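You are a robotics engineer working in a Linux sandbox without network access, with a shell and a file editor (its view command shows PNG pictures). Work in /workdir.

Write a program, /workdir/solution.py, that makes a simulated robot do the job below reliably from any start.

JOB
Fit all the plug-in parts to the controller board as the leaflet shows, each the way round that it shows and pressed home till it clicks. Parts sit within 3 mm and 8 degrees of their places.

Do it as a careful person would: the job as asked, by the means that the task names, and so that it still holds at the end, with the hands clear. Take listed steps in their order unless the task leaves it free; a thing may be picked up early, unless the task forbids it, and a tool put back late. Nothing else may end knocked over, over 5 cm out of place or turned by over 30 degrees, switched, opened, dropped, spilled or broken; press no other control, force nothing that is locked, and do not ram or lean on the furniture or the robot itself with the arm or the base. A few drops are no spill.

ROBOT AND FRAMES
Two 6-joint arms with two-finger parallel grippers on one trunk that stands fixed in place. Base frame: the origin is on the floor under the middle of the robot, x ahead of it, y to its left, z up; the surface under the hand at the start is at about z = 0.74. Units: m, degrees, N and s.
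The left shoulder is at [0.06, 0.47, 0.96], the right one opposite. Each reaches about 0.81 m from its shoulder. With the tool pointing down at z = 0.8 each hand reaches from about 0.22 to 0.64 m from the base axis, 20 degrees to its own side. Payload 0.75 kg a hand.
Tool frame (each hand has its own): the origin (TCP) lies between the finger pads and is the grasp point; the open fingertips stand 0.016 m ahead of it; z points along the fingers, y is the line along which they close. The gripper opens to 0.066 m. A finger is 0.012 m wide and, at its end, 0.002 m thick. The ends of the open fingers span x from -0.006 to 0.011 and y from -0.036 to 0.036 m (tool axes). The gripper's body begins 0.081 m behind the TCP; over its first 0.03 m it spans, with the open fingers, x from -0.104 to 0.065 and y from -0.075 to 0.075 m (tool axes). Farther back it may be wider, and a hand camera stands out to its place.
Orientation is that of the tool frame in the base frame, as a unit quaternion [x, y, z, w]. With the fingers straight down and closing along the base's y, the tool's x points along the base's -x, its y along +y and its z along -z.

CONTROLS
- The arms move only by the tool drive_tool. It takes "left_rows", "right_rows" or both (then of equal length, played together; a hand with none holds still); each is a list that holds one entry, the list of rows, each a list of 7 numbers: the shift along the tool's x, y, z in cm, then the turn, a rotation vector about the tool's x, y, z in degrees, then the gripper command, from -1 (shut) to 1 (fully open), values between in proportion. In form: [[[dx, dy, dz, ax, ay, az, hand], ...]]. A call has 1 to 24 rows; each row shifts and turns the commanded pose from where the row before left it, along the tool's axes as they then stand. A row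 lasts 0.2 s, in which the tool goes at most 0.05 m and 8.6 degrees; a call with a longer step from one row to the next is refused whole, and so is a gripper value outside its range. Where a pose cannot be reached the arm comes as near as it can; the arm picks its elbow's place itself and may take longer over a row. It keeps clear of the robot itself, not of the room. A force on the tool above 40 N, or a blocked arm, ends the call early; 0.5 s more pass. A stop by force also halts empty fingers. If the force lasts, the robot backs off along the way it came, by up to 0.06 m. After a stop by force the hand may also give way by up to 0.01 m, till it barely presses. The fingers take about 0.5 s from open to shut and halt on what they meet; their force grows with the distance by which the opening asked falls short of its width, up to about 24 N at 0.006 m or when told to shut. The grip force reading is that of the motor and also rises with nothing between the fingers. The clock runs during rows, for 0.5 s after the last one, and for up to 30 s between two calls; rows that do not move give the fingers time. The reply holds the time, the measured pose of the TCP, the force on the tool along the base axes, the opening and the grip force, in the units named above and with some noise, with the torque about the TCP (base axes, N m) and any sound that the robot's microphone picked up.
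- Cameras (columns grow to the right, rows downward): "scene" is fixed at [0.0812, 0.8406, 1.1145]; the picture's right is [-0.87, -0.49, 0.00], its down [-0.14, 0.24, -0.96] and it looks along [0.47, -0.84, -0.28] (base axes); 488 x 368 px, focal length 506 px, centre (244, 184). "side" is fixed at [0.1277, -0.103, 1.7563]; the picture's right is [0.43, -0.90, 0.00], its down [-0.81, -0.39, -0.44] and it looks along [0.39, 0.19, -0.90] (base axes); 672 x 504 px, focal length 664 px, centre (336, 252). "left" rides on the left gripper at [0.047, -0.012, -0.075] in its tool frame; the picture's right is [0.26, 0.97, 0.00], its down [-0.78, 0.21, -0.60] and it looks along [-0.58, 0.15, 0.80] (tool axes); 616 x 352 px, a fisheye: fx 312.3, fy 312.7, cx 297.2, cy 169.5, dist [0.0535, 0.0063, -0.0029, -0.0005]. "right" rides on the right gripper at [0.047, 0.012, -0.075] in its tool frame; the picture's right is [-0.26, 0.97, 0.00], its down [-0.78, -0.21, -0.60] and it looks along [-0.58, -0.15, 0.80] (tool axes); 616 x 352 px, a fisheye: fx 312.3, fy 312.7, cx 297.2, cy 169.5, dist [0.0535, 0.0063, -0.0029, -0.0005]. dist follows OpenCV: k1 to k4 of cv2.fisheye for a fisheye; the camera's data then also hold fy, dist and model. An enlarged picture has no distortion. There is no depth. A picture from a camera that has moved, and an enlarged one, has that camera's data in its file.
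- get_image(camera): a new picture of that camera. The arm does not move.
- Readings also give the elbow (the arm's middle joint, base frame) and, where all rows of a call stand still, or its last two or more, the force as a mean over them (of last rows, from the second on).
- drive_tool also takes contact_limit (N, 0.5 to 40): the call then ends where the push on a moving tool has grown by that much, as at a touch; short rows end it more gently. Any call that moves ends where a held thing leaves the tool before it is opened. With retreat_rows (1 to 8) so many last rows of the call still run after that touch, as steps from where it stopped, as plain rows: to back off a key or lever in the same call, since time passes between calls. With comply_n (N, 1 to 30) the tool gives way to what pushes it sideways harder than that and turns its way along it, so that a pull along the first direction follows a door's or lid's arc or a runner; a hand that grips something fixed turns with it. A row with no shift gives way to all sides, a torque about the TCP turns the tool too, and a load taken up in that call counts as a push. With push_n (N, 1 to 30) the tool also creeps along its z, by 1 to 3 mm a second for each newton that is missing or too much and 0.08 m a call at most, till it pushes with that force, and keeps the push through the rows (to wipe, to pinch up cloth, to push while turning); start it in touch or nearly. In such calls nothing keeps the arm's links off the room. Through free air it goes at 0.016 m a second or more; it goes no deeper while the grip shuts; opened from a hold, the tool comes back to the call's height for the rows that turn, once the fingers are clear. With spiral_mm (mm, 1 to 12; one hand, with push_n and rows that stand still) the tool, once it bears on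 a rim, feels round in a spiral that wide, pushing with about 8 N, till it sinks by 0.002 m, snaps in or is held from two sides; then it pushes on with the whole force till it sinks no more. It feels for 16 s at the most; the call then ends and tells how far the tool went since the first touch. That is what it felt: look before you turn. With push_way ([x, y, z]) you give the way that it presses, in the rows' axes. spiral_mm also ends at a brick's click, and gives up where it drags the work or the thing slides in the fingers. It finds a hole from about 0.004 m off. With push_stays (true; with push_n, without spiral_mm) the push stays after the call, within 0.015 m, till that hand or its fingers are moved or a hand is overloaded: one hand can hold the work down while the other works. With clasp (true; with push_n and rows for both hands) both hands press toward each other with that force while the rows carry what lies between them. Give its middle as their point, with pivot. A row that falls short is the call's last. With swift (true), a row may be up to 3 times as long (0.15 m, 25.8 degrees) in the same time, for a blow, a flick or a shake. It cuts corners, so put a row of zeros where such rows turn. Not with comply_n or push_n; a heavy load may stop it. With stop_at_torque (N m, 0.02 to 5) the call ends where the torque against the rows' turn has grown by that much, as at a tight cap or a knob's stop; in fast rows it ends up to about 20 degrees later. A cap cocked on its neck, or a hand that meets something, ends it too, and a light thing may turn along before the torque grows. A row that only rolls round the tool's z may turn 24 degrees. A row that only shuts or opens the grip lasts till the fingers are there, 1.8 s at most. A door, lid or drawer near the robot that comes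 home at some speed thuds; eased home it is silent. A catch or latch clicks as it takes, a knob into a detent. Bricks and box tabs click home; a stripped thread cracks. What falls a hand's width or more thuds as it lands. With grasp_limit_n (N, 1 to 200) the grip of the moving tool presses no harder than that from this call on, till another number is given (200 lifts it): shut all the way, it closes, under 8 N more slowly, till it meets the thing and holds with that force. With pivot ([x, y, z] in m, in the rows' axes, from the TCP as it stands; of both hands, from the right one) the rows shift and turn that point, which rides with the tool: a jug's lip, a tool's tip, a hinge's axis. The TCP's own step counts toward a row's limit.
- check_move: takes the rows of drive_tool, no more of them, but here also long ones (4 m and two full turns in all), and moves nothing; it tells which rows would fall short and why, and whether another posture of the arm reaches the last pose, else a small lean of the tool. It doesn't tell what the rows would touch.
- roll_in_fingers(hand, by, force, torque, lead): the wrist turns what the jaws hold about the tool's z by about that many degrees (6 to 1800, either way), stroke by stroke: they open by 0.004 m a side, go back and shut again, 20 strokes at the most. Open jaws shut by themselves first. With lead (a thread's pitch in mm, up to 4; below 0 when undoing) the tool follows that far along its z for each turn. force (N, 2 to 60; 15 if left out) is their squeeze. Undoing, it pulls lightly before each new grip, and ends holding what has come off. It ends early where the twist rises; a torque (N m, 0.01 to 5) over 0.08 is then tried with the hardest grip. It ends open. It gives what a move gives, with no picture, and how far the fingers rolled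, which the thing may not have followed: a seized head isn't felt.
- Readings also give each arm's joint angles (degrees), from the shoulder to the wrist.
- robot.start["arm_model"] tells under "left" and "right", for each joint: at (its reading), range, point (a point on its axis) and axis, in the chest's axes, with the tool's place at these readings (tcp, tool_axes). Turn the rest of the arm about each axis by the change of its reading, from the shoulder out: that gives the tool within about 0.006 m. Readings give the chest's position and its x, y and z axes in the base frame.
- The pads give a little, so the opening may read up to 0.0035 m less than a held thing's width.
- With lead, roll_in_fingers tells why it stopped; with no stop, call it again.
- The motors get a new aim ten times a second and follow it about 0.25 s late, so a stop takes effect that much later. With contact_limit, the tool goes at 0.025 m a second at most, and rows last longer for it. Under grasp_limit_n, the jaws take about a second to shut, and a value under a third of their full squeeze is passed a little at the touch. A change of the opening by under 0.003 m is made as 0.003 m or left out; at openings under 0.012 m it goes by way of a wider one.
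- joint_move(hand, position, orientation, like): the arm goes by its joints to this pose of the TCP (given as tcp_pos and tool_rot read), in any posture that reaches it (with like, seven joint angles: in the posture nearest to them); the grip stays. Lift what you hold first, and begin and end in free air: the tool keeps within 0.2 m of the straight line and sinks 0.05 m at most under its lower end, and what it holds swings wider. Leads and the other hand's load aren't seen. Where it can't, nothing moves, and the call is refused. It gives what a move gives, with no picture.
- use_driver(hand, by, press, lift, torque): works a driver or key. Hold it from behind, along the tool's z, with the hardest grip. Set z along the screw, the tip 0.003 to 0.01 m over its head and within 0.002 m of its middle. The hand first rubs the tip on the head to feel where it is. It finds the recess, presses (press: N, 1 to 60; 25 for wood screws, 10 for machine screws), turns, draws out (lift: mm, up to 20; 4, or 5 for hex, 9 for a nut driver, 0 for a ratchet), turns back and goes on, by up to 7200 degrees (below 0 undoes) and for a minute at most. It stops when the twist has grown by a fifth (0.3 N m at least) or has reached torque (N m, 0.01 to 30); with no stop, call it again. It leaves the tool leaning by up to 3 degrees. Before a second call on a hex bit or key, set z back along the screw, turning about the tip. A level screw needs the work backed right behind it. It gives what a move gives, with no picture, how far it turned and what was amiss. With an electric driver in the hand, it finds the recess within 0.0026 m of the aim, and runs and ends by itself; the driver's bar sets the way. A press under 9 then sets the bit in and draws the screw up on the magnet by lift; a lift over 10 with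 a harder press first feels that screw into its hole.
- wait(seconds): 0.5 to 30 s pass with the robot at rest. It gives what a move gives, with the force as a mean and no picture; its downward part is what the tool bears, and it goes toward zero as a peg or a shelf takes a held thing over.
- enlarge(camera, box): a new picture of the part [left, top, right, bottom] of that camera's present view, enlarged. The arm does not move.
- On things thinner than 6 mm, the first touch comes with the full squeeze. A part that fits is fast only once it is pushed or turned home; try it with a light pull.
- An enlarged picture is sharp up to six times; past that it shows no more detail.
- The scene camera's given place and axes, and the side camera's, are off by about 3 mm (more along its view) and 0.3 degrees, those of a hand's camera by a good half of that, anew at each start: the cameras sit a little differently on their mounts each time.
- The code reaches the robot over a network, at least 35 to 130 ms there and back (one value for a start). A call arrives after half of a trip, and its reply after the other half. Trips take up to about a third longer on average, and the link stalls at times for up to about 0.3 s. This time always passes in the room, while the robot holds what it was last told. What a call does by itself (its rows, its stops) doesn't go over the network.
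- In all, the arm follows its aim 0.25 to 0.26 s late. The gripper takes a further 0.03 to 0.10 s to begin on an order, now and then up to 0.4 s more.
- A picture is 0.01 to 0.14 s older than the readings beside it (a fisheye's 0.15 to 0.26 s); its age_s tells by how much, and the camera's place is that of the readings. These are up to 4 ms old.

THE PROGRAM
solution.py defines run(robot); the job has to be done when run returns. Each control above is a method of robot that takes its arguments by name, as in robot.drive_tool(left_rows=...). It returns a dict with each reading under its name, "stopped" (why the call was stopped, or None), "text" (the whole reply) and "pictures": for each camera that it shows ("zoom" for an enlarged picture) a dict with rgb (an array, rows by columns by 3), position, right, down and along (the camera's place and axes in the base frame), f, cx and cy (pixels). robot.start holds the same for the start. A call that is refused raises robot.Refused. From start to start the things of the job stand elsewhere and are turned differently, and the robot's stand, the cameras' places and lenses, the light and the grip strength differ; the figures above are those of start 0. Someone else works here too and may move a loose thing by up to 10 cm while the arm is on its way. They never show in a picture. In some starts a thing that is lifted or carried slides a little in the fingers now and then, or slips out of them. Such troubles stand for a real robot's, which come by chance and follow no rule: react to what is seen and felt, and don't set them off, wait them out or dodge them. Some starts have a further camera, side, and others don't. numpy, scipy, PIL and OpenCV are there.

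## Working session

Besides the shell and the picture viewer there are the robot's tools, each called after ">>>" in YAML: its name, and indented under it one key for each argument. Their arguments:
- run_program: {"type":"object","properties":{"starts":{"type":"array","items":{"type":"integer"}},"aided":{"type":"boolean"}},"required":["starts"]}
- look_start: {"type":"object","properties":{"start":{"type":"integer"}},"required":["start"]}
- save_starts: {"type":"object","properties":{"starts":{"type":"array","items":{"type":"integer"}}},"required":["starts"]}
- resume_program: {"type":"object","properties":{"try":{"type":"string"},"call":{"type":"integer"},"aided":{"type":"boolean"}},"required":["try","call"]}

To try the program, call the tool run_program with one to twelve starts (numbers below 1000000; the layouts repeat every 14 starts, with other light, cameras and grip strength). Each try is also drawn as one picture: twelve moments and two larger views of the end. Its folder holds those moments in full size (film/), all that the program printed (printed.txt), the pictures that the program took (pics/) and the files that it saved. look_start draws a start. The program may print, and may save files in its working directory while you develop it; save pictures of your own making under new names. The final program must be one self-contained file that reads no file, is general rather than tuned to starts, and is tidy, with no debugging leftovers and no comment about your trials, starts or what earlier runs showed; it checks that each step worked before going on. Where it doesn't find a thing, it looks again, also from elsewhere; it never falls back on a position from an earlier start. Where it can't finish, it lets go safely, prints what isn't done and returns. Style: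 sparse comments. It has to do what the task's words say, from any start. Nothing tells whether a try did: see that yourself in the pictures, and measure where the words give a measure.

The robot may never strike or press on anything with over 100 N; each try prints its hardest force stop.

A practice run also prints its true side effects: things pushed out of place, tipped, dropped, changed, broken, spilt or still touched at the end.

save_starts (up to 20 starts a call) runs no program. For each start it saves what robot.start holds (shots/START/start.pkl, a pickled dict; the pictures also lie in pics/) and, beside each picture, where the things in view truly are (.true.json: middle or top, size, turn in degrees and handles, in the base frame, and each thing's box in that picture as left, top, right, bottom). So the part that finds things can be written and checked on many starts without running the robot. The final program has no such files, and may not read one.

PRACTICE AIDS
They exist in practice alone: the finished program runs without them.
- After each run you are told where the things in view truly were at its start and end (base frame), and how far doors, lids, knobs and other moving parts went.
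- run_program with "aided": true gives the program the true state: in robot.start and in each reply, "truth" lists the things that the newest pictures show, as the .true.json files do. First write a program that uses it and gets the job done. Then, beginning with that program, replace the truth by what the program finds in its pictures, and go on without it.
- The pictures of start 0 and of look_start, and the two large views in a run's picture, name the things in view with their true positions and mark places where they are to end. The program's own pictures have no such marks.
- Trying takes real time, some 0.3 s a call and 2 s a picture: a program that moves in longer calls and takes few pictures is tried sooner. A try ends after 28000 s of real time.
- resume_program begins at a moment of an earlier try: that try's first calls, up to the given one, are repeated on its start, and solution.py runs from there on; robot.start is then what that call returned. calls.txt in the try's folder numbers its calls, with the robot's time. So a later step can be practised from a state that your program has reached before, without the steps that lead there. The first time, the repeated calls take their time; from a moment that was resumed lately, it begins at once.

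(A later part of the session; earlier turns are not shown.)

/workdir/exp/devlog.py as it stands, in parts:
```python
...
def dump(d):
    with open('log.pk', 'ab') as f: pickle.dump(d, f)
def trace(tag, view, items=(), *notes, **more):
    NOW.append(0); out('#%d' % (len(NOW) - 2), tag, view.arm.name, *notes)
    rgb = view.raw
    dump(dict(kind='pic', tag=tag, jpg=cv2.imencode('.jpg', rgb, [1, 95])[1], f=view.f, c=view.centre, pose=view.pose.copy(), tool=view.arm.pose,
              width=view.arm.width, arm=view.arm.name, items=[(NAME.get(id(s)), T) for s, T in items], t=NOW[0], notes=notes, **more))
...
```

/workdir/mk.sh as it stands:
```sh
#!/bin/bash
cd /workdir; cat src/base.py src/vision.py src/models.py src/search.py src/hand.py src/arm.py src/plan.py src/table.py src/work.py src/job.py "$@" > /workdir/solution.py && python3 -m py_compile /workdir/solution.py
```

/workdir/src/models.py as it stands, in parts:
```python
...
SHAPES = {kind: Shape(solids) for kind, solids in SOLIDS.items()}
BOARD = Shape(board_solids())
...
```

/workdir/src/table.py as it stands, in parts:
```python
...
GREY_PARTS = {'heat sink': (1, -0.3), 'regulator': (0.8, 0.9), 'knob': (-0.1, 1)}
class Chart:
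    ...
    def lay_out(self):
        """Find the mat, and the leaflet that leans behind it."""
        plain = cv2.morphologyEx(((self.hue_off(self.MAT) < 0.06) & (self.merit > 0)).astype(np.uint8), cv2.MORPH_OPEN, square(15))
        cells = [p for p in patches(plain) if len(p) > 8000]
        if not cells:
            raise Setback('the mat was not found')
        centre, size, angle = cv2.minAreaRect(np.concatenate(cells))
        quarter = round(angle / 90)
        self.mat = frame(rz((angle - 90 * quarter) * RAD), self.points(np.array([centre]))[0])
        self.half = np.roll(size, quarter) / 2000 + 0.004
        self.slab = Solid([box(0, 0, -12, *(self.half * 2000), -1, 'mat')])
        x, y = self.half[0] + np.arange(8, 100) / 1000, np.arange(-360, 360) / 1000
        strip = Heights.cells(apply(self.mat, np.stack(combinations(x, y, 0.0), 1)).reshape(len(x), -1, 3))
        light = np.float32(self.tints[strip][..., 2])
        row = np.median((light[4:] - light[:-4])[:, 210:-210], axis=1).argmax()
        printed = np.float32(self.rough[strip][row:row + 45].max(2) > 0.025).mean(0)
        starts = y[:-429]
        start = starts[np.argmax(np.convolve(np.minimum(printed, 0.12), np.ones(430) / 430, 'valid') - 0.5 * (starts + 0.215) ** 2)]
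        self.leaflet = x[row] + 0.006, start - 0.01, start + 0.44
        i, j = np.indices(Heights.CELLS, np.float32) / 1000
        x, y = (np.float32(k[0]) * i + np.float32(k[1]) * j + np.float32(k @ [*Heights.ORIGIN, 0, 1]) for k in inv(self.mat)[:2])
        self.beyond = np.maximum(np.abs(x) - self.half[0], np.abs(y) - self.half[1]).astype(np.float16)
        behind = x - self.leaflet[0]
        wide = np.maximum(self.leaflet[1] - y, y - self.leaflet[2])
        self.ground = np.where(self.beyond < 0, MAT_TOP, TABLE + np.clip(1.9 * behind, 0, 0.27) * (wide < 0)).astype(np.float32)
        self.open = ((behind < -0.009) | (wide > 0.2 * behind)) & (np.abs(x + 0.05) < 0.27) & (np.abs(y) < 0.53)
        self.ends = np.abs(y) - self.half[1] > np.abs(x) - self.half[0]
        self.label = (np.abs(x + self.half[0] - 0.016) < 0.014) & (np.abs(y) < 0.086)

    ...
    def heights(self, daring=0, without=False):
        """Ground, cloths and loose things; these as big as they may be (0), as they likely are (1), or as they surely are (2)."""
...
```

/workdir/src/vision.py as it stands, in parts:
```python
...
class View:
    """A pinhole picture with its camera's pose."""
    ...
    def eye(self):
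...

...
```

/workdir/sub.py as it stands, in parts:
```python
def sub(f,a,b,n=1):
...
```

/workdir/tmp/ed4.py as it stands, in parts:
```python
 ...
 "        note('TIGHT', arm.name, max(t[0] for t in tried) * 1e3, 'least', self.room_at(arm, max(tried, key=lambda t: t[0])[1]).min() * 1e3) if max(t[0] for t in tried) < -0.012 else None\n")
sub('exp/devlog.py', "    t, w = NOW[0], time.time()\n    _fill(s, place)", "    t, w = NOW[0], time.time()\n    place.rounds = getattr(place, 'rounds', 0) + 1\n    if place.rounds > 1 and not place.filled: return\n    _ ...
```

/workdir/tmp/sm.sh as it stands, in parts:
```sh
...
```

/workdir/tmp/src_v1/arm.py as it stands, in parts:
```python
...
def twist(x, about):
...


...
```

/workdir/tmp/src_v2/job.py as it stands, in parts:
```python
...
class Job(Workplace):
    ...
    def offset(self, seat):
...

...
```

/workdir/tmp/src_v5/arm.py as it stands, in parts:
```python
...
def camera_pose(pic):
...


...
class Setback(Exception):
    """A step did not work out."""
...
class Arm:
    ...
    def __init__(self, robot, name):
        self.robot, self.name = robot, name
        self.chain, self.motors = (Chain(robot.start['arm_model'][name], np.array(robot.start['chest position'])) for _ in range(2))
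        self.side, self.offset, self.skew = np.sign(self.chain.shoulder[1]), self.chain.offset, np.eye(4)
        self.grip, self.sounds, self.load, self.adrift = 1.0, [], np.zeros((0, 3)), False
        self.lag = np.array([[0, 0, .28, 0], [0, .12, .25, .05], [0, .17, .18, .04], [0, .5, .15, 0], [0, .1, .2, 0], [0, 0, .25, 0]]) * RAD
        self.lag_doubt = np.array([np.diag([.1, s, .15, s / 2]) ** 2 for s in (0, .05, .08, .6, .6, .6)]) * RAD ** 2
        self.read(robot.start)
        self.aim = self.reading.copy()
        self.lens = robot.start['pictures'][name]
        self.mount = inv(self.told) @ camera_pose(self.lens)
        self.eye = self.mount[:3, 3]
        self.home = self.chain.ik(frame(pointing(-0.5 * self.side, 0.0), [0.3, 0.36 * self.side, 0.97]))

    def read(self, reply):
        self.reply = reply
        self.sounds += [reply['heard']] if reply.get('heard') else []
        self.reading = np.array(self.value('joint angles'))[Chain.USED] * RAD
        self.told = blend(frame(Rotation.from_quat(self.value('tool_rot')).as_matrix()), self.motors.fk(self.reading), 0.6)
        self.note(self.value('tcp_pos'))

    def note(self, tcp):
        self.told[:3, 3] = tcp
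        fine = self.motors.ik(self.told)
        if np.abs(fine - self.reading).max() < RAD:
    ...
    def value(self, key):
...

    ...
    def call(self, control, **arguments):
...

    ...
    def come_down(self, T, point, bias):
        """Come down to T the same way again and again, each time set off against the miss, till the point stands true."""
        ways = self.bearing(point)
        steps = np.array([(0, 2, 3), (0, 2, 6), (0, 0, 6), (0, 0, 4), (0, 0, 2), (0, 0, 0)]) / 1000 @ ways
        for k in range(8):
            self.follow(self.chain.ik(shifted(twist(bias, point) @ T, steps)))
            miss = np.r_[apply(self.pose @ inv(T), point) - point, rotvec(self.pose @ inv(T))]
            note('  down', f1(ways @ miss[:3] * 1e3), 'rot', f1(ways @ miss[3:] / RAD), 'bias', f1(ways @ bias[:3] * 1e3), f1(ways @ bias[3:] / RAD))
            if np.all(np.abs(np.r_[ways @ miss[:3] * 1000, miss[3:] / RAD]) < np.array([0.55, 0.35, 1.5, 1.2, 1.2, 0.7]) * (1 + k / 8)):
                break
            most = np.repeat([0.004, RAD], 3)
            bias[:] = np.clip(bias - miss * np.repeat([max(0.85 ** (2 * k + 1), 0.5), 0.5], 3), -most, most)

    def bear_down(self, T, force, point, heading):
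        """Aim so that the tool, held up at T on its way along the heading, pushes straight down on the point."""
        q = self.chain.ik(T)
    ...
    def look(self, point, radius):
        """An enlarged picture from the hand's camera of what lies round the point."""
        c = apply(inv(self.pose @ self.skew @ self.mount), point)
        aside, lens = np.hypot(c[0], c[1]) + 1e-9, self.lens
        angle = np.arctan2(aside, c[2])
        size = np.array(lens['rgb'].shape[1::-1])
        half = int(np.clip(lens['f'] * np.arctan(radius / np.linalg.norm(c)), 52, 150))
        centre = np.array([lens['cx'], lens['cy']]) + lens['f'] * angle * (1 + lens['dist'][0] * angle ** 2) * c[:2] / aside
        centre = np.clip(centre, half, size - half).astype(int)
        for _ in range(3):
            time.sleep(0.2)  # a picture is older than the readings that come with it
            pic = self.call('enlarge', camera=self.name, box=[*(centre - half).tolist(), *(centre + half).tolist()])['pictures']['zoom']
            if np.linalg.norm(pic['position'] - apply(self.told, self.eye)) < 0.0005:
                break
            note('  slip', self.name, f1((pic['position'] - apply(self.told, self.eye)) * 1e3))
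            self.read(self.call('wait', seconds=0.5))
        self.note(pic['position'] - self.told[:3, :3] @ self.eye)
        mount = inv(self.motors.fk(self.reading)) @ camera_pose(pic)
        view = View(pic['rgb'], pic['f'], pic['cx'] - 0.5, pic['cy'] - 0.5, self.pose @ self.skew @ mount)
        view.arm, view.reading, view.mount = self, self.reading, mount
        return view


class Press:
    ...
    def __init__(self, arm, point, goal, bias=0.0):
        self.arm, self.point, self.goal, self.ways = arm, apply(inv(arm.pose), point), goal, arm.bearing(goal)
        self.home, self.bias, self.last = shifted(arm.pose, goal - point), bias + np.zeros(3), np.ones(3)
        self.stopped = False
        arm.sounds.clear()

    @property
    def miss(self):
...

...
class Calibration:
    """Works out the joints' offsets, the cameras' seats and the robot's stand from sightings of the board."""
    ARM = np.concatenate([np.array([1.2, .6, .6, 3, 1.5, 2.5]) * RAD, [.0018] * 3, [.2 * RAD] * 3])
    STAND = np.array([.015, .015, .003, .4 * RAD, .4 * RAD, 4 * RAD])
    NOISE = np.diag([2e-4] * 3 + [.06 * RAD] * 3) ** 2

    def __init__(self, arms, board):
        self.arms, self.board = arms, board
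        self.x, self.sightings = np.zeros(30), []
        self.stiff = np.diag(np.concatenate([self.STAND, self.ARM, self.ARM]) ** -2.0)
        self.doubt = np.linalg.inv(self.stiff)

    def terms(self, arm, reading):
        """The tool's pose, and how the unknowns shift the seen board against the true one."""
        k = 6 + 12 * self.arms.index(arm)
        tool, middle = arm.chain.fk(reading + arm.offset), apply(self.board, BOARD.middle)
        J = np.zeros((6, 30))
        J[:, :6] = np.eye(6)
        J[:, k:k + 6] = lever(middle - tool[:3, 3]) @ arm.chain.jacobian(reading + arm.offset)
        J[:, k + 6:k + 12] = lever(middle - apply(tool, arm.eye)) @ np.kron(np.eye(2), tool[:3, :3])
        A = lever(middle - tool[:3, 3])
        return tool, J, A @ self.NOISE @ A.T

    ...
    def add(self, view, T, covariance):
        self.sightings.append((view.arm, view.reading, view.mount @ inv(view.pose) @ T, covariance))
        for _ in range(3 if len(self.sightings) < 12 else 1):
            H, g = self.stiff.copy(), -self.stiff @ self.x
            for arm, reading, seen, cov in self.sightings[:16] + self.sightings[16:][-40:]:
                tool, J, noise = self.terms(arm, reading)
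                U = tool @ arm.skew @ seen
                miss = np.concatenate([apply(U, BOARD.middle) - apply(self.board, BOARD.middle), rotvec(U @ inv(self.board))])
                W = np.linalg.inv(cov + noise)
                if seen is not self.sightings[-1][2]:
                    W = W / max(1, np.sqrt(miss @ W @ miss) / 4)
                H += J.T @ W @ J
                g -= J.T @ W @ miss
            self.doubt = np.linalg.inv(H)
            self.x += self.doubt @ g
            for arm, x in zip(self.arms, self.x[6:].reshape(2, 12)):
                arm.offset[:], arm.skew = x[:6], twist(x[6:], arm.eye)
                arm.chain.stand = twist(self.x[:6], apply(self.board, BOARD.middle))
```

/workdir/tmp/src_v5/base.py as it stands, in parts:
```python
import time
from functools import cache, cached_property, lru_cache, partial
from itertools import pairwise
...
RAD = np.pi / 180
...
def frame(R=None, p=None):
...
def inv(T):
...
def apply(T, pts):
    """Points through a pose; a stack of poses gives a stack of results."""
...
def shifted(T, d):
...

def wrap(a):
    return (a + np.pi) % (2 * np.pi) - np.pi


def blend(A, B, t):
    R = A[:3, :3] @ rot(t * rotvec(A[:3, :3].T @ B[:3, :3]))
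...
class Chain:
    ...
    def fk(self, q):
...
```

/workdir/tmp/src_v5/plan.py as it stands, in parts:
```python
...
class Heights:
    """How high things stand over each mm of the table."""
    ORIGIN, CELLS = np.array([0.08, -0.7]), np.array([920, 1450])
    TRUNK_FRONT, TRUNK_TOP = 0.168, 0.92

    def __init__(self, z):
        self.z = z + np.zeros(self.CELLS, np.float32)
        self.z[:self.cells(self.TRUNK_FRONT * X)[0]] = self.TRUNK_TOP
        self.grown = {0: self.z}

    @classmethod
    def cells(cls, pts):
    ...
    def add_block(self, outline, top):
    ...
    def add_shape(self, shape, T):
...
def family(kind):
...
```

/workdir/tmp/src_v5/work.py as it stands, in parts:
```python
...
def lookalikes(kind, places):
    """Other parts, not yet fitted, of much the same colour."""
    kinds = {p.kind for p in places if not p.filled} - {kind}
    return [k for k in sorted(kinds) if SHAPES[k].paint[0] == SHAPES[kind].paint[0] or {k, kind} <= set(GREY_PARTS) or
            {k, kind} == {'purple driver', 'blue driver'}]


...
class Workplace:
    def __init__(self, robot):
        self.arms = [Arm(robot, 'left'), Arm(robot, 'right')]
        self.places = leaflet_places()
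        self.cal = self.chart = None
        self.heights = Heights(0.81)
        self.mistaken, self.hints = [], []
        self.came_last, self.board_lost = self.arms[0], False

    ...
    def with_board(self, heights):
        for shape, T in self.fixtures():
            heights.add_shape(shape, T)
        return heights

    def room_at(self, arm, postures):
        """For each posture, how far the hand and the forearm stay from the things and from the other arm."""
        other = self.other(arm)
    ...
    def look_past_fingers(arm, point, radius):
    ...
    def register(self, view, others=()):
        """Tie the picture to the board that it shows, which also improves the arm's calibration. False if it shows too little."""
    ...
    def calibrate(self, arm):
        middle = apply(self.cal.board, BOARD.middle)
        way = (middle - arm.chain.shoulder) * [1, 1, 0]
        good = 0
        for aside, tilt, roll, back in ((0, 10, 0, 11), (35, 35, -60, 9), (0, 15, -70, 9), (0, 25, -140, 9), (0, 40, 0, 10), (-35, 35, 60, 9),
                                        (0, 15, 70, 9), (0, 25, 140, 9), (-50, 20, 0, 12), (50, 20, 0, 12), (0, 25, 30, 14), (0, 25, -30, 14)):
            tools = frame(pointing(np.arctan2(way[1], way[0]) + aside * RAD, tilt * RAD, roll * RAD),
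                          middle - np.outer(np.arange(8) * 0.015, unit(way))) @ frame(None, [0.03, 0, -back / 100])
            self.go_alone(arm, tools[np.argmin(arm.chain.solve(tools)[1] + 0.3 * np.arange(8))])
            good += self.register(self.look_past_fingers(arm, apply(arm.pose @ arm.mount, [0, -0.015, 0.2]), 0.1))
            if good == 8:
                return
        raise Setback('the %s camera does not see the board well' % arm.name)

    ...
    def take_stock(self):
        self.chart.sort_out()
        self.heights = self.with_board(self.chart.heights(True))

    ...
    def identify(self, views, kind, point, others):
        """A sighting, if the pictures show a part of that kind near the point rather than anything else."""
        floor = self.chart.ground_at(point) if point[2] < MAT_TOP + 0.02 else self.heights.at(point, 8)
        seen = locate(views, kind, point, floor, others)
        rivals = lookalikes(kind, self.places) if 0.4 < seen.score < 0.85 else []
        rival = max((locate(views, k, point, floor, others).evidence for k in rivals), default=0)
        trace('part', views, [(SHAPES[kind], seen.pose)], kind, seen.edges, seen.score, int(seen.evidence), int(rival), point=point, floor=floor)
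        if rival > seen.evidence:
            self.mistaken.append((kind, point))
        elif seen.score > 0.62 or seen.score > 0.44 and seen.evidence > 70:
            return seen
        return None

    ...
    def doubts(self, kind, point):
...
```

```bash
cd /workdir; tmp/sm.sh 031 2>&1 | cut -c1-170 | head -130
```

```text
== 031_start295 END cpu 405.30 MB 528 WALL 8499 {'joint_move': (4, 4), 'drive_t 
0:118 1:138p1 2:171r1 3:420r1p1 4:165 5:261p1 6:185p1 
  7@1946 286s r0 p0,joint_move was refused,joint_move was refused
8:149r1 9:147p1 
  10@2880 FAIL nc 637s r0 p1,it does not go in,FELL616.5-55.5,no way to take it,no way to take it,dev: not found
11:108 
  12@3219 FAIL nc 229s r0 p0,no way to take it,no way to take it,no way to take it,no way to take it,no way to take it,no way to take it
13:83 14:163r1 
  15@3977 FAIL nc 510s r6 p0
  16@4162 FAIL nc 185s r3 p0,it could not be put do,it could not be put do,it could not be put do
17:96 
== 031_start298 WALL 9001 {'joint_move': (14, 11), 'drive 
  0@824 FAIL nc 642s r2 p0,no straight way for th,the left arm was stopp,FELL652.60.2,the fingers did not ge,the left arm was stopp,FELL661.32.0
1:89 2:234r1 3:144r1 
  5@1996 FAIL nc 703s r3 p0,the fingers did not ge,it does not go in,the fingers did not cl
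  6@2428 431s r1 p0,the fingers did not ge,the fingers did not ge
7:164p1 
  8@2989 396s r2 p0,the board is not seen 
9:191r1 
  10@3605 424s r0 p1,it does not go in
11:271 12:194 
  13@4710 FAIL nc 639s r3 p0,the fingers did not ge,the right arm was stop,FELL659.6-35.6,no way to take it
  14@5039 328s r3 p0,it could not be put do,it could not be put do
,OVERTIME
== 031_start300 END cpu 134.32 MB 473 WALL 5146 {'joint_move': (4, 3), 'drive_t 
0:115 1:100 2:91 3:71 4:298 
  5@1034 151s r0 p0,it is no longer there,it is no longer there
,it did not come up as ,it does not go in,it does not go in,it could not be put do,it could not be put do
== 031_start301 END cpu 502.46 MB 524 WALL 7523 {'joint_move': (3, 2), 'drive_t 
0:98 1:97 2:86 3:97 4:232 5:262 
  6@1571 FAIL nc 513s r0 p0,dev: not found
  7@2044 FAIL nc 473s r0 p0,dev: not found
  8@2290 246s r1 p0,the fingers did not ge
  9@2665 FAIL nc 375s r0 p0,dev: not found
10:201r1 
  11@3226 FAIL nc 359s r0 p0,no way to take it,the fingers did not ge,the fingers did not ge,the fingers did not ge,the fingers did not ge,the fingers did not ge
  12@3418 FAIL nc 191s r0 p0,no way to take it,no way to take it,no way to take it,no way to take it,no way to take it,no way to take it
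13:78 14:76 
  15@3818 244s r1 p0,the fingers did not cl
  16@4489 FAIL nc 670s r6 p0
  17@4916 FAIL nc 427s r0 p0,it is no longer there,no way to take it,dev: not found
== 031_start303 END cpu 480.86 MB 557 WALL 8069 {'joint_move': (9, 8), 'drive_t 
0:88 1:148r1 2:208r1 3:183r1 
  4@1355 FAIL nc 555s r3 p0,no straight way for th
5:162 6:136 7:95 
  8@2235 486s r2 p0,the board is not seen ,the board is not seen ,it could not be put do
9:204 10:215p1 11:184 12:112 
  13@3783 FAIL nc 832s r4 p0,joint_move was refused,the left arm was stopp,FELL490.2184.4
14:138r1 
  15@4325 FAIL nc 403s r2 p0,the left arm was stopp,FELL575.4-22.3,no way to take it,no way to take it,no way to take it
  16@4526 FAIL nc 200s r0 p0,no way to take it,no way to take it,no way to take it,no way to take it,no way to take it,no way to take it
17:149r1 
== 031_start305 WALL 9001 {'joint_move': (2, 2), 'drive_t 
  0@1264 FAIL nc 1033s r1 p0,dev: not found
1:86 2:106 3:454 5:95 6:136 7:381p1 8:141 9:137 
  10@3495 FAIL nc 690s r2 p0,the fingers did not ge,the fingers did not ge,the fingers did not ge,the board is not seen 
  11@4240 FAIL nc 745s r3 p0,the fingers did not cl,the fingers did not cl,the fingers did not cl
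  12@5120 FAIL nc 879s r4 p0,no straight way for th,it does not go in
  13@5387 266s r2 p0,it could not be put do,it could not be put do
,OVERTIME
```

```bash
cd /workdir; cat runs/03*/out.txt runs/02[5-9]*/out.txt 2>/dev/null | grep '!!' | sed -E 's/^ *[0-9.]+ !! (left|right) //; s/[0-9.]+/N/g' | cut -c1-110 | sort | uniq -c | sort -rn | head -20; cat runs/031*/out.txt | grep -E 'TEXT' | sed -E 's/^ *[0-9.]+ TEXT (left|right) //; s/[0-9.]+/N/g' | cut -c1-160 | sort | uniq -c | sort -rn | head; cat dev.py | head -60
```

```text
     90 snap 
      4 None stopped in row N (right hand): the force on the tool passed its limit at N N (the readings are from after
      4 None stopped in row N (left hand): the held thing left the tool; the commanded pose is now the measured one
      3 pop 
      2 thud 
      1 None stopped in row N (right hand): the held thing left the tool; the commanded pose is now the measured one
      1 None stopped in row N (left hand): the force on the tool passed its limit at N N (the readings are from after 
      1 None stopped (left hand): the arm was blocked (hand on the robot's body); the commanded pose is now the measur
      1 right hand out of reach, approached as far as the arm can: row N (row N: the arm would meet the robot's body; short by N m and N degrees)
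      1 left hand out of reach, approached as far as the arm can: row N (row N: the arm would meet the other arm; short by N m and N degrees)
exec(open('/workdir/src/base.py').read())
import json, pickle, glob
from PIL import Image
np.set_printoptions(precision=4,suppress=True,linewidth=200)
def loadpic(f):
    p={k:(np.array(v) if isinstance(v,list) else v) for k,v in json.load(open(f[:-4]+'.json')).items()}
    p['rgb']=np.array(Image.open(f).convert('RGB')); return p
def camT(p):
    R=np.stack([p['right'],p['down'],p['along']],1); u,_,v=np.linalg.svd(R)
    return frame(u@v,p['position'])
def proj(p,pts,T=None):
    c=apply(inv(camT(p) if T is None else T),pts)
    return np.stack([p['cx']+p['f']*c[...,0]/c[...,2],p['cy']+p['f']*c[...,1]/c[...,2]],-1)
def back(p,uv,z,T=None):
    T=camT(p) if T is None else T; uv=np.array(uv,float)
    d=np.stack([(uv[...,0]-p['cx'])/p['f'],(uv[...,1]-p['cy'])/p['f'],np.ones(uv.shape[:-1])],-1)@T[:3,:3].T
    return T[:3,3]+d*((z-T[2,3])/d[...,2])[...,None]
def tri(obs):
    A=np.zeros((3,3));b=np.zeros(3)
    for p,uv in obs:
        T=camT(p); d=unit(T[:3,:3]@[(uv[0]-p['cx'])/p['f'],(uv[1]-p['cy'])/p['f'],1]); M=np.eye(3)-np.outer(d,d); A+=M;b+=M@T[:3,3]
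    return np.linalg.solve(A,b)
def lastrun(): return sorted(glob.glob('/workdir/runs/*'))[-1]
exec(open('/workdir/src/vision.py').read())
def mkview(p,gain=1): return View(p['rgb']*np.asarray(gain,np.float32),p['f'],p['cx']-.5,p['cy']-.5,camT(p))
def draw(view,items,up=1):
    im=np.clip(view.rgb,0,255).astype(np.uint8).copy()
    if up!=1: im=cv2.resize(im,None,fx=up,fy=up,interpolation=cv2.INTER_CUBIC)
    for sh,T,*c in items:
        o=sh.outline(apply(inv(T),view.pose[:3,3]),0.0004 if sh.size.max()<.1 else .0007)
        for u,v in (view.project(apply(T,o['pts']))+.5)*up:
            if 0<=u<im.shape[1] and 0<=v<im.shape[0]: im[int(v),int(u)]=c[0] if c else (255,255,0)
    return im
def sheet(ims,cols,out,scale=1):
    if scale!=1: ims=[cv2.resize(i,None,fx=scale,fy=scale,interpolation=cv2.INTER_AREA) for i in ims]
    h=max(i.shape[0] for i in ims);w=max(i.shape[1] for i in ims)
    W=np.zeros((h*((len(ims)+cols-1)//cols),w*cols,3),np.uint8)
    for k,i in enumerate(ims): W[k//cols*h:k//cols*h+i.shape[0],k%cols*w:k%cols*w+i.shape[1]]=i
    Image.fromarray(W).save(out)
def label(im,t): cv2.putText(im,t,(3,14),0,0.45,(0,0,0),3); cv2.putText(im,t,(3,14),0,0.45,(255,255,255),1); return im
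for _f in ('models','search','hand','arm','plan'): exec(open('/workdir/src/%s.py'%_f).read())
def lview(l): return View(l['rgb'],l['f'],*l['c'],l['pose'])
def loadlog(run=None): return pickle.load(open((run or lastrun())+'/log.pkl','rb'))
exec(open('/workdir/src/table.py').read())
def runs(n=None):
    R=sorted(glob.glob('/workdir/runs/*')); n=n or R[-1].split('/')[-1][:3]
    return [r for r in R if r.split('/')[-1].startswith(str(n).zfill(3))]
def rd(run):
    if not run.startswith('/'): run=glob.glob('/workdir/runs/'+run)[0]
    f=open(run+'/log.pk','rb'); L=[]
    try:
        while 1: L.append(pickle.load(f))
    except EOFError: return L
def pics(run):
    P=[l for l in rd(run) if l['kind']=='pic']
    if P and 'balanced' not in P[0]:
        for arm in ('left','right'):
            b=np.float32([.97,1,1.05])
            for l in [l for l in P if l['arm']==arm and l['tag']=='survey' and .4<l['point'][0]<.55][:3]*2:
                g=exposure(cv2.imdecode(l['jpg'],1)*b); b=b*(g/g[1])**.5
```

```bash
cd /workdir; python3 tmp/s2.py 031 | cut -c1-170 | head -30; python3 tmp/s4.py 031 | cut -c1-170 | head -50
```

```text
131 162
rad corr miss 0.33 corr miss-bias 0.8 sd diff 1.15 sd miss 1.0
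  fit prev,dbias,resid,1 [ 0.47  0.2  -0.53  0.11] 0.8851951714682086
side corr miss 0.66 corr miss-bias 0.9 sd diff 1.14 sd miss 0.83
  fit prev,dbias,resid,1 [ 0.31 -0.    0.62 -0.04] 0.48409034246596144
mean [ 0.19 -0.05  4.58] sd [0.88 0.81 2.54] ok 0.3412969283276451 steps 1.6791808873720135
-9 -1.5 6 0.33 side ok 1 0.0
-1.5 -1 1 0.0 side ok 0 nan
-1 -0.5 21 0.43 side ok 8 0.75
-0.5 0 71 0.54 side ok 39 0.79
0 0.3 54 0.65 side ok 43 0.79
0.3 0.6 58 0.24 side ok 28 0.36
0.6 9 82 0.02 side ok 58 0.0
first down [ 0.26  0.05  0.02 -0.02  4.54] [1.39 1.79 0.64 0.62 2.18]
sink [(1.0, 0.4, 0.0, 0.0), (1.5, 0.7, -0.9, -0.3), (-1.2, 1.2, -1.8, -0.8), (-0.1, 0.4, -1.2, -1.4)] [[0.5, 0.5, 2.7]] False
sink [(0.4, -0.6, -1.2, -1.4), (-1.1, 1.3, -1.6, -0.8), (-0.4, 1.0, -0.9, -1.6), (0.0, 0.7, -0.7, -2.1), (0.0, 0.8, -0.7, -2.5), (-0.2, 0.7, -0.8, -2.9), (-0.2, 0.4, -0.7
sink [(1.1, -0.6, -0.7, -3.2), (-1.0, 0.4, -1.6, -2.7), (-0.7, 0.4, -1.0, -2.9), (-0.6, 0.4, -0.6, -3.1)] [[-0.1, -0.1, 2.6], [-0.2, -0.1, 2.6], [0.4, -0.2, 2.4]] True

processor [(-0.1, -1.7, 0.0, 0.0), (-0.3, 0.1, 0.1, 1.5)] [[0.0, -0.3, 4.5]] True

regulator [(0.1, -1.3, 0.0, 0.0), (1.5, -0.7, -0.1, 1.1), (-0.3, 0.9, -1.1, 1.6), (-0.1, 0.6, -0.9, 1.2), (0.5, 0.5, -0.9, 0.9)] [[0.2, 0.4, 4.8]] True

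fuse [(1.9, 0.6, 0.0, 0.0), (-1.1, -0.7, -1.6, -0.5), (0.0, 0.4, -1.0, -0.0)] [[0.2, 0.7, 6.8]] False
fuse [(-0.9, 0.5, -1.0, -0.0), (0.1, -0.6, -0.2, -0.4), (0.5, -0.1, -0.3, -0.1)] [[0.2, 0.0, 6.5]] True

('driver', 'edge') noland 1
     6.2 6.1 3.5 2.3 1.7 1.5 0.9 => off 2.2 h 3.7 tilt 13 turn 0
     5.4 4.8 4.3 3.1 2.6 2.6 2.6 => off 0.5 h 3.2 tilt 10 turn 0
   C 5.4 4.2 3.0 1.8 -0.6
   C 5.3 4.6 3.7 3.4 -0.1
   C 5.6 4.1 3.8 3.1 2.4 0.1
   C 5.4 3.8 2.9 2.7 1.8 -0.8 -4.0
   C 4.5 4.3 3.7 3.0 1.1
   C 4.8 3.3 2.9 2.0 0.0
   C 4.8 3.9 3.3 2.9 0.8 -1.8
('driver', 'face23') noland 1
     5.5 4.9 4.4 => off 0.1 h 3.9 tilt 1 turn 0
   C 4.6 4.0 3.2 2.7 2.1 -1.0
     5.7 5.4 5.3 => off 0.1 h 4.4 tilt 2 turn 1
     6.0 5.2 4.8 3.9 2.1 2.1 2.0 => off 0.1 h 1.8 tilt 1 turn 0
   C 5.5 4.3 3.0 -0.2
   C 4.5 3.6 2.2 -0.3
     0.6 -0.4 -0.5 -0.5 -0.5 -1.8 -1.8 => off 0.2 h 0.9 tilt 0 turn 0
('driver', 'face30') noland 0
   C 5.4 4.4 3.2 -0.0
     5.4 5.2 4.9 => off 0.5 h 5.4 tilt 1 turn 0
   C 4.8 4.0 2.8 2.2 -0.7
   C 5.0 4.2 3.0 -0.5
   C 4.6 3.5 2.0 -0.8
   C 3.3 2.7 2.2 -0.3 -0.7
   C 3.7 3.4 2.8 2.6 1.0 -0.3
     5.4 5.4 5.5 => off 0.5 h 5.3 tilt 1 turn 0
     5.6 5.6 5.5 => off 0.6 h 5.3 tilt 1 turn 0
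   C 5.7 4.7 3.6 2.1 0.7 -0.4
     5.0 5.0 4.8 => off 1.0 h 5.0 tilt 3 turn 0
   C 5.2 4.1 3.5 2.9 0.4
   C 4.8 4.1 3.1 2.7 0.2 -0.2
   C 4.6 3.5 3.2 0.6 0.2 -0.4
('driver', 'poke') noland 0
   295@455 3.3 3.1 2.4 1.7 -0.5 off 1.3..1.8 -> 0.65 0.99 0.2 0.2 0.1 0.2 -1.4 -0.2
   295@1046 3.1 3.0 2.7 1.9 off 2.7..1.7 -> 0.58 0.90 -0.5 0.2 0.9 3.1 2.6 0.3
('fuse', 'edge') noland 3
     7.9 7.8 7.9 => off 9.4 h 11.5 tilt 8 turn 0
('fuse', 'face19') noland 1
     6.5 6.1 5.2 => off 0.4 h 4.3 tilt 3 turn 0
   C 6.6 5.8 4.7 4.5 1.9
     6.3 5.0 3.6 3.5 2.4 -2.1 => off 1.1 h 2.2 tilt 12 turn 0
     5.9 5.4 3.3 3.1 1.3 -1.9 -1.9 => off 0.9 h 3.5 tilt 11 turn 0
     8.4 7.1 6.1 5.3 => off 0.6 h 5.6 tilt 7 turn 1
     5.2 4.2 3.6 3.5 2.0 2.0 1.9 => off 1.3 h 2.5 tilt 8 turn 0
     7.3 6.3 5.5 => off 0.6 h 5.8 tilt 11 turn 1
     7.5 6.4 6.0 => off 0.5 h 5.5 tilt 6 turn 0
     6.9 6.2 5.8 3.5 2.2 -3.3 => off 1.6 h 2.4 tilt 16 turn 0
   C 5.5 4.1 2.7 0.4
     6.9 6.8 6.2 => off 1.9 h 6.8 tilt 13 turn 0/workdir/tmp/s2.py:30: RuntimeWarning: Mean of empty slice.
  m=(M[:,0]>=lo)&(M[:,0]<hi); s=m&(np.abs(M[:,1])<.45); print(lo,hi,m.sum(),ok[m].mean().round(2),'side ok',s.sum(),ok[s].mean().round(2))
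numpy/_core/_methods.py:144: RuntimeWarning: invalid value encountered in scalar divide
  ret = ret.dtype.type(ret / rcount)
```

```bash
cd /workdir; cat runs/03[01]*/out.txt | grep -E '#[0-9]+ part' | awk 'NR%3==0' | sed -E 's/^.*part (left|right) //; s/(red|purple|blue|yellow) //; s/heat //' | awk '{k=$1; a[k]=a[k] sprintf(" %.2f/%d%s",$3,$4,$5>0?"r"$5:"")} END{for(k in a) print k, a[k]}' | while read k rest; do echo "$k $(echo $rest | tr ' ' '\n' | sort -t/ -k2 -n | tr '\n' ' ')"; done | cut -c1-900
```

```text
processor 0.56/142 0.73/334 0.72/343 0.75/403 0.84/470 0.86/517 0.86/525 0.97/539 0.88/544 0.89/564 0.92/586 0.95/612 0.94/614 
driver 0.16/-77 0.19/-76 0.20/-68 0.25/-58 0.25/-56 0.32/-51 0.20/-49 0.27/-47 0.32/-45 0.23/-40 0.36/-39 0.34/-38 0.28/-32 0.35/-32 0.36/-30 0.37/-26 0.36/-23 0.35/-19 0.34/-16 0.35/-16 0.31/-15 0.38/-11 0.42/-3r2 0.37/-1 0.38/0 0.37/1 0.43/10r162 0.41/15 0.43/16r215 0.49/80 0.49/84 0.77/290r26 0.80/300r50 0.89/325 0.83/334 0.91/335 0.88/358 1.00/368 0.90/372 0.89/373 0.92/392 0.93/392 0.93/405 0.95/408 0.95/408 0.95/412 0.95/421 0.99/421 1.00/422 0.97/428 1.02/434 0.99/437 1.00/448 0.98/449 1.02/458 1.01/460 1.03/462 1.02/467 1.06/476 1.08/485 1.07/491 1.07/494 1.11/496 1.05/501 1.10/508 
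relay 0.90/232 0.93/233 0.92/235 0.82/246 0.87/250 0.99/305 1.00/308 1.02/326 1.03/327 1.05/327 1.05/330 1.06/335 1.08/340 1.09/352 1.08/353 1.10/354 1.13/363 1.16/371 
sink 0.13/-94 0.13/-92 0.14/-92 0.21/-63 0.22/-62 0.23/-57 0.23/-56 0.26/-51 0.25/-48 0.26/-42 0.27/-42 0.28/-37 0.41/-5r25 0.31/-2 0.52/31r36 0.54/32r34 0.59/32r31 0.64/33r38 0.54/37r13 0.42/40 0.44/64r334 0.47/73r364 0.48/75r367 0.50/85r371 0.65/195 0.57/211 0.65/248 0.74/271 0.75/300 0.77/317 0.78/335 0.78/347 0.82/355 0.81/360 0.81/360 0.83/376r7 0.86/402 0.87/402 0.87/403 0.87/410 0.87/419 0.89/424 0.85/428 0.89/429 0.89/430 0.89/437 0.88/439 0.90/439 0.92/452 0.97/463 0.94/464 0.92/473 0.92/491 0.99/501 0.95/502 1.02/513 
regulator 0.28/-30 0.32/-29 0.33/-14 0.42/8r22 0.42/10r47 0.72/226r83 0.75/228r87 0.96/352 0.96/360 0.98/394 
knob 0.31/-17 0.34/-10 0.36/-8 0.37/-8 0.39/-7 0.39/3 0.83/33r11 0.70/68r21 0.93/164 1.04/191 1.12/203 
plug 0.07/-86 0.13/-84 0.08/-82 0.10/-82 0.11/-81 0.16/-70 0.13/-68 0.11/-67 0.14/-64 0.22/-48 0.25/-41 0.33/-10 0.65/107 0.79/192 0.84/198 0.88/201 0.88/203 0.86/221 0.88/224 0.95/230 0.97/242 0.97/256 1.00/256 1.02/266 1.05/270 1.05/277 0.96/280 1.00/283 0.98/290 1.13/293 1.01/297 1.07/301 1.06/304 0.94/310 0.99/334 1.00/338 1.01/347 1.12/350 1.03/353 1.02/355 1.07/356 1.02/359 1.03/359 1.04/361 1.04/362 1.06/366 1.05/369 1.06/373 1.06/373 1.06/375 1.05/377 1.09/384 1.08/386 1.08/388 1.09/391 1.09/395 1.10/395 1.13/413 1.16/415 1.15/422 1.15/426 1.19/428 1.23/448 
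fuse 0.77/17 0.93/115 0.98/124 1.00/130 0.98/184 1.06/186 0.99/191 1.08/193 1.09/195 1.09/195 1.09/195 1.01/196 1.04/208 1.08/213 1.09/215 1.06/216 1.07/217 1.08/220 1.10/226 1.12/226 1.11/227 1.12/227 1.12/229 1.12/230 1.12/235 1.14/240 
```

```bash
cd /workdir; cat > tmp/ed1.py <<'EOF'
from sub import sub
# --- arm
sub('arm', """        self.grip, self.sounds, self.load, self.adrift = 1.0, [], np.zeros((0, 3)), False
""", """        self.grip, self.sounds, self.load, self.adrift = 1.0, set(), np.zeros((0, 3)), False
        self.balance = np.float32([0.97, 1, 1.05])
""")
sub('arm', """        self.sounds += [reply['heard']] if reply.get('heard') else []
""", """        self.sounds |= {sound for sound in ('snap', 'pop') if sound in str(reply.get('heard'))}
""")
sub('arm', """        self.note(self.value('tcp_pos'))

    def note(self, tcp):
        self.told[:3, 3] = tcp
""", """        self.told[:3, 3] = self.value('tcp_pos')
""")
sub('arm', """        c = apply(inv(self.pose @ self.skew @ self.mount), point)
""", """        self.read(self.call('wait', seconds=0.5))  # a picture is older than the readings that come with it
        c = apply(inv(self.pose @ self.skew @ self.mount), point)
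""")
s = open('src/arm.py').read()
a, b = s.index("        for _ in range(3):\n            time.sleep"), s.index("        view.arm, view.reading, view.mount")
s = s[:a] + """        pic = self.call('enlarge', camera=self.name, box=[*(centre - half).tolist(), *(centre + half).tolist()])['pictures']['zoom']
        mount = frame((inv(self.motors.fk(self.reading)) @ camera_pose(pic))[:3, :3], self.eye)
        view = View(pic['rgb'] * self.balance, pic['f'], pic['cx'] - 0.5, pic['cy'] - 0.5, self.pose @ self.skew @ mount)
""" + s[b:]
open('src/arm.py', 'w').write(s)
sub('arm', """        self.stopped = False
        arm.sounds.clear()
""", """        self.stopped = False
""")
sub('arm', """np.array([0.55, 0.35, 1.5, 1.2, 1.2, 0.7]) * (1 + k / 8)):
                break
""", """np.array([0.9, 0.35, 1.5, 1.2, 1.2, 0.7]) * (1 + k / 8)):
                break
""")
sub('arm', """np.repeat([max(0.85 ** (2 * k + 1), 0.5), 0.5], 3), -most, most)
""", """np.repeat([max(0.85 ** (2 * k + 1), 0.5), 0.5], 3), -most, most)
        if np.hypot(*miss[:2]) > 0.0025:
            raise Setback('the %s hand does not get there' % self.name)
""")
sub('arm', "[.0018] * 3, [.2 * RAD] * 3])", "[.0018] * 3, [.2 * RAD] * 3, [.001] * 3])")
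sub('arm', "np.zeros(30), []", "np.zeros(36), []")
sub('arm', "k = 6 + 12 * self.arms", "k = 6 + 15 * self.arms")
sub('arm', """        J = np.zeros((6, 30))
        J[:, :6] = np.eye(6)
""", """        J = np.zeros((6, len(self.x)))
        J[:, :6], J[:3, k + 12:k + 15] = np.eye(6), np.eye(3)
""")
sub('arm', """reshape(2, 12)):
                arm.offset[:], arm.skew = x[:6], twist(x[6:], arm.eye)
                arm.chain.stand = twist(self.x[:6], apply(self.board, BOARD.middle))""", """reshape(2, -1)):
                arm.offset[:], arm.skew = x[:6], twist(x[6:12], arm.eye)
                arm.chain.stand = shifted(twist(self.x[:6], apply(self.board, BOARD.middle)), x[12:])""")
sub('base', "import time\n", "")
sub('base', """def wrap(a):
    return (a + np.pi) % (2 * np.pi) - np.pi


""", "")
# --- work
sub('work', """            good += self.register(self.look_past_fingers(arm, apply(arm.pose @ arm.mount, [0, -0.015, 0.2]), 0.1))
""", """            view = self.look_past_fingers(arm, apply(arm.pose @ arm.mount, [0, -0.015, 0.2]), 0.1)
            arm.balance *= view.cast ** 0.5
            good += self.register(view)
""")
sub('work', "self.chart.heights(True))", "self.chart.heights())")
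sub('work', """    return [k for k in sorted(kinds) if SHAPES[k].paint[0] == SHAPES[kind].paint[0] or {k, kind} <= set(GREY_PARTS) or
            {k, kind} == {'purple driver', 'blue driver'}]""", """    return [k for k in sorted(kinds) if SHAPES[k].paint[0] == SHAPES[kind].paint[0] or {k, kind} <= set(GREY_PARTS) or
            family(k) == family(kind)]""")
sub('work', """        rivals = lookalikes(kind, self.places) if 0.4 < seen.score < 0.85 else []
""", """        rivals = lookalikes(kind, self.places) if seen.evidence > 0 and seen.score < 0.85 else []
""")
sub('work', """        elif seen.score > 0.62 or seen.score > 0.44 and seen.evidence > 70:
""", """        elif seen.score > 0.5 and seen.evidence > (50 if seen.score > 0.85 else 70 if self.doubts(kind, point) else 100):
""")
sub('work', "self.mistaken, self.hints = [], []\n", "self.mistaken, self.hints, self.bumps = [], [], []\n")
sub('work', """            heights.add_shape(shape, T)
        return heights
""", """            heights.add_shape(shape, T)
        for pts in self.bumps:
            heights.add_block(pts, pts[:, 2].min() + 0.001)
        return heights
""")
sub('plan', "0.168, 0.92", "0.195, 0.92")
sub('table', "- 0.5 * (starts + 0.215) ** 2", "- 2 * (starts + 0.215) ** 2")
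sub('exp/devlog.py', "    rgb = view.raw\n", "    rgb = np.clip(view.raw + 0.5, 0, 255).astype(np.uint8)\n")
sub('exp/devlog.py', "dump(dict(kind='pic', ", "dump(dict(kind='pic', balanced=1, ")
EOF
python3 tmp/ed1.py; cp -r src tmp/src_v6; grep -n "wrap(" src/*.py dev.py tmp/*.py | head; cat tmp/lay.py | head -40
```

```text
tmp/ed1.py:55:sub('base', """def wrap(a):
import json,glob,numpy as np
def things(s):
    T={}
    for f in glob.glob('/workdir/shots/%d/pics/*.true.json'%s):
        d=json.load(open(f))
        for t in (d if isinstance(d,list) else d.get('things',d)):
            if 'centre' in t: T[(t['name'],tuple(np.round(t['centre'],3)))]=t
    return T
if __name__=='__main__':
  for s in range(28):
    T=things(s)
    b=[t for (n,p),t in T.items() if n=='controller board'][0]
    bp=np.array(b['centre'][:2]); a=np.radians(b['yaw'])
    R=np.array([[np.cos(a),np.sin(a)],[-np.sin(a),np.cos(a)]])
    o=[]
    for (n,p),t in T.items():
        if t is b or any(k in n for k in ('mat','leaflet','cloth')): continue
        for d in np.arange(0,0.075,0.002):
            q=np.abs(R@(np.array(p[:2])-bp+[d,0]))-[0.115,0.0775]
            if np.linalg.norm(np.maximum(q,0))<0.015: o.append('%s(%d,%d,%d)@%d'%(n[:12],*np.array(p)*1e3,d*1e3)); break
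    m=[t for (n,p),t in T.items() if 'mat' in n or 'leaf' in n]
    print(s,bp,round(np.degrees(a)),len(T),o,[(t['name'][:5],t['centre'][:2],t['yaw']) for t in m])
  print(sorted({n for s in range(14) for n,p in things(s)}))
```

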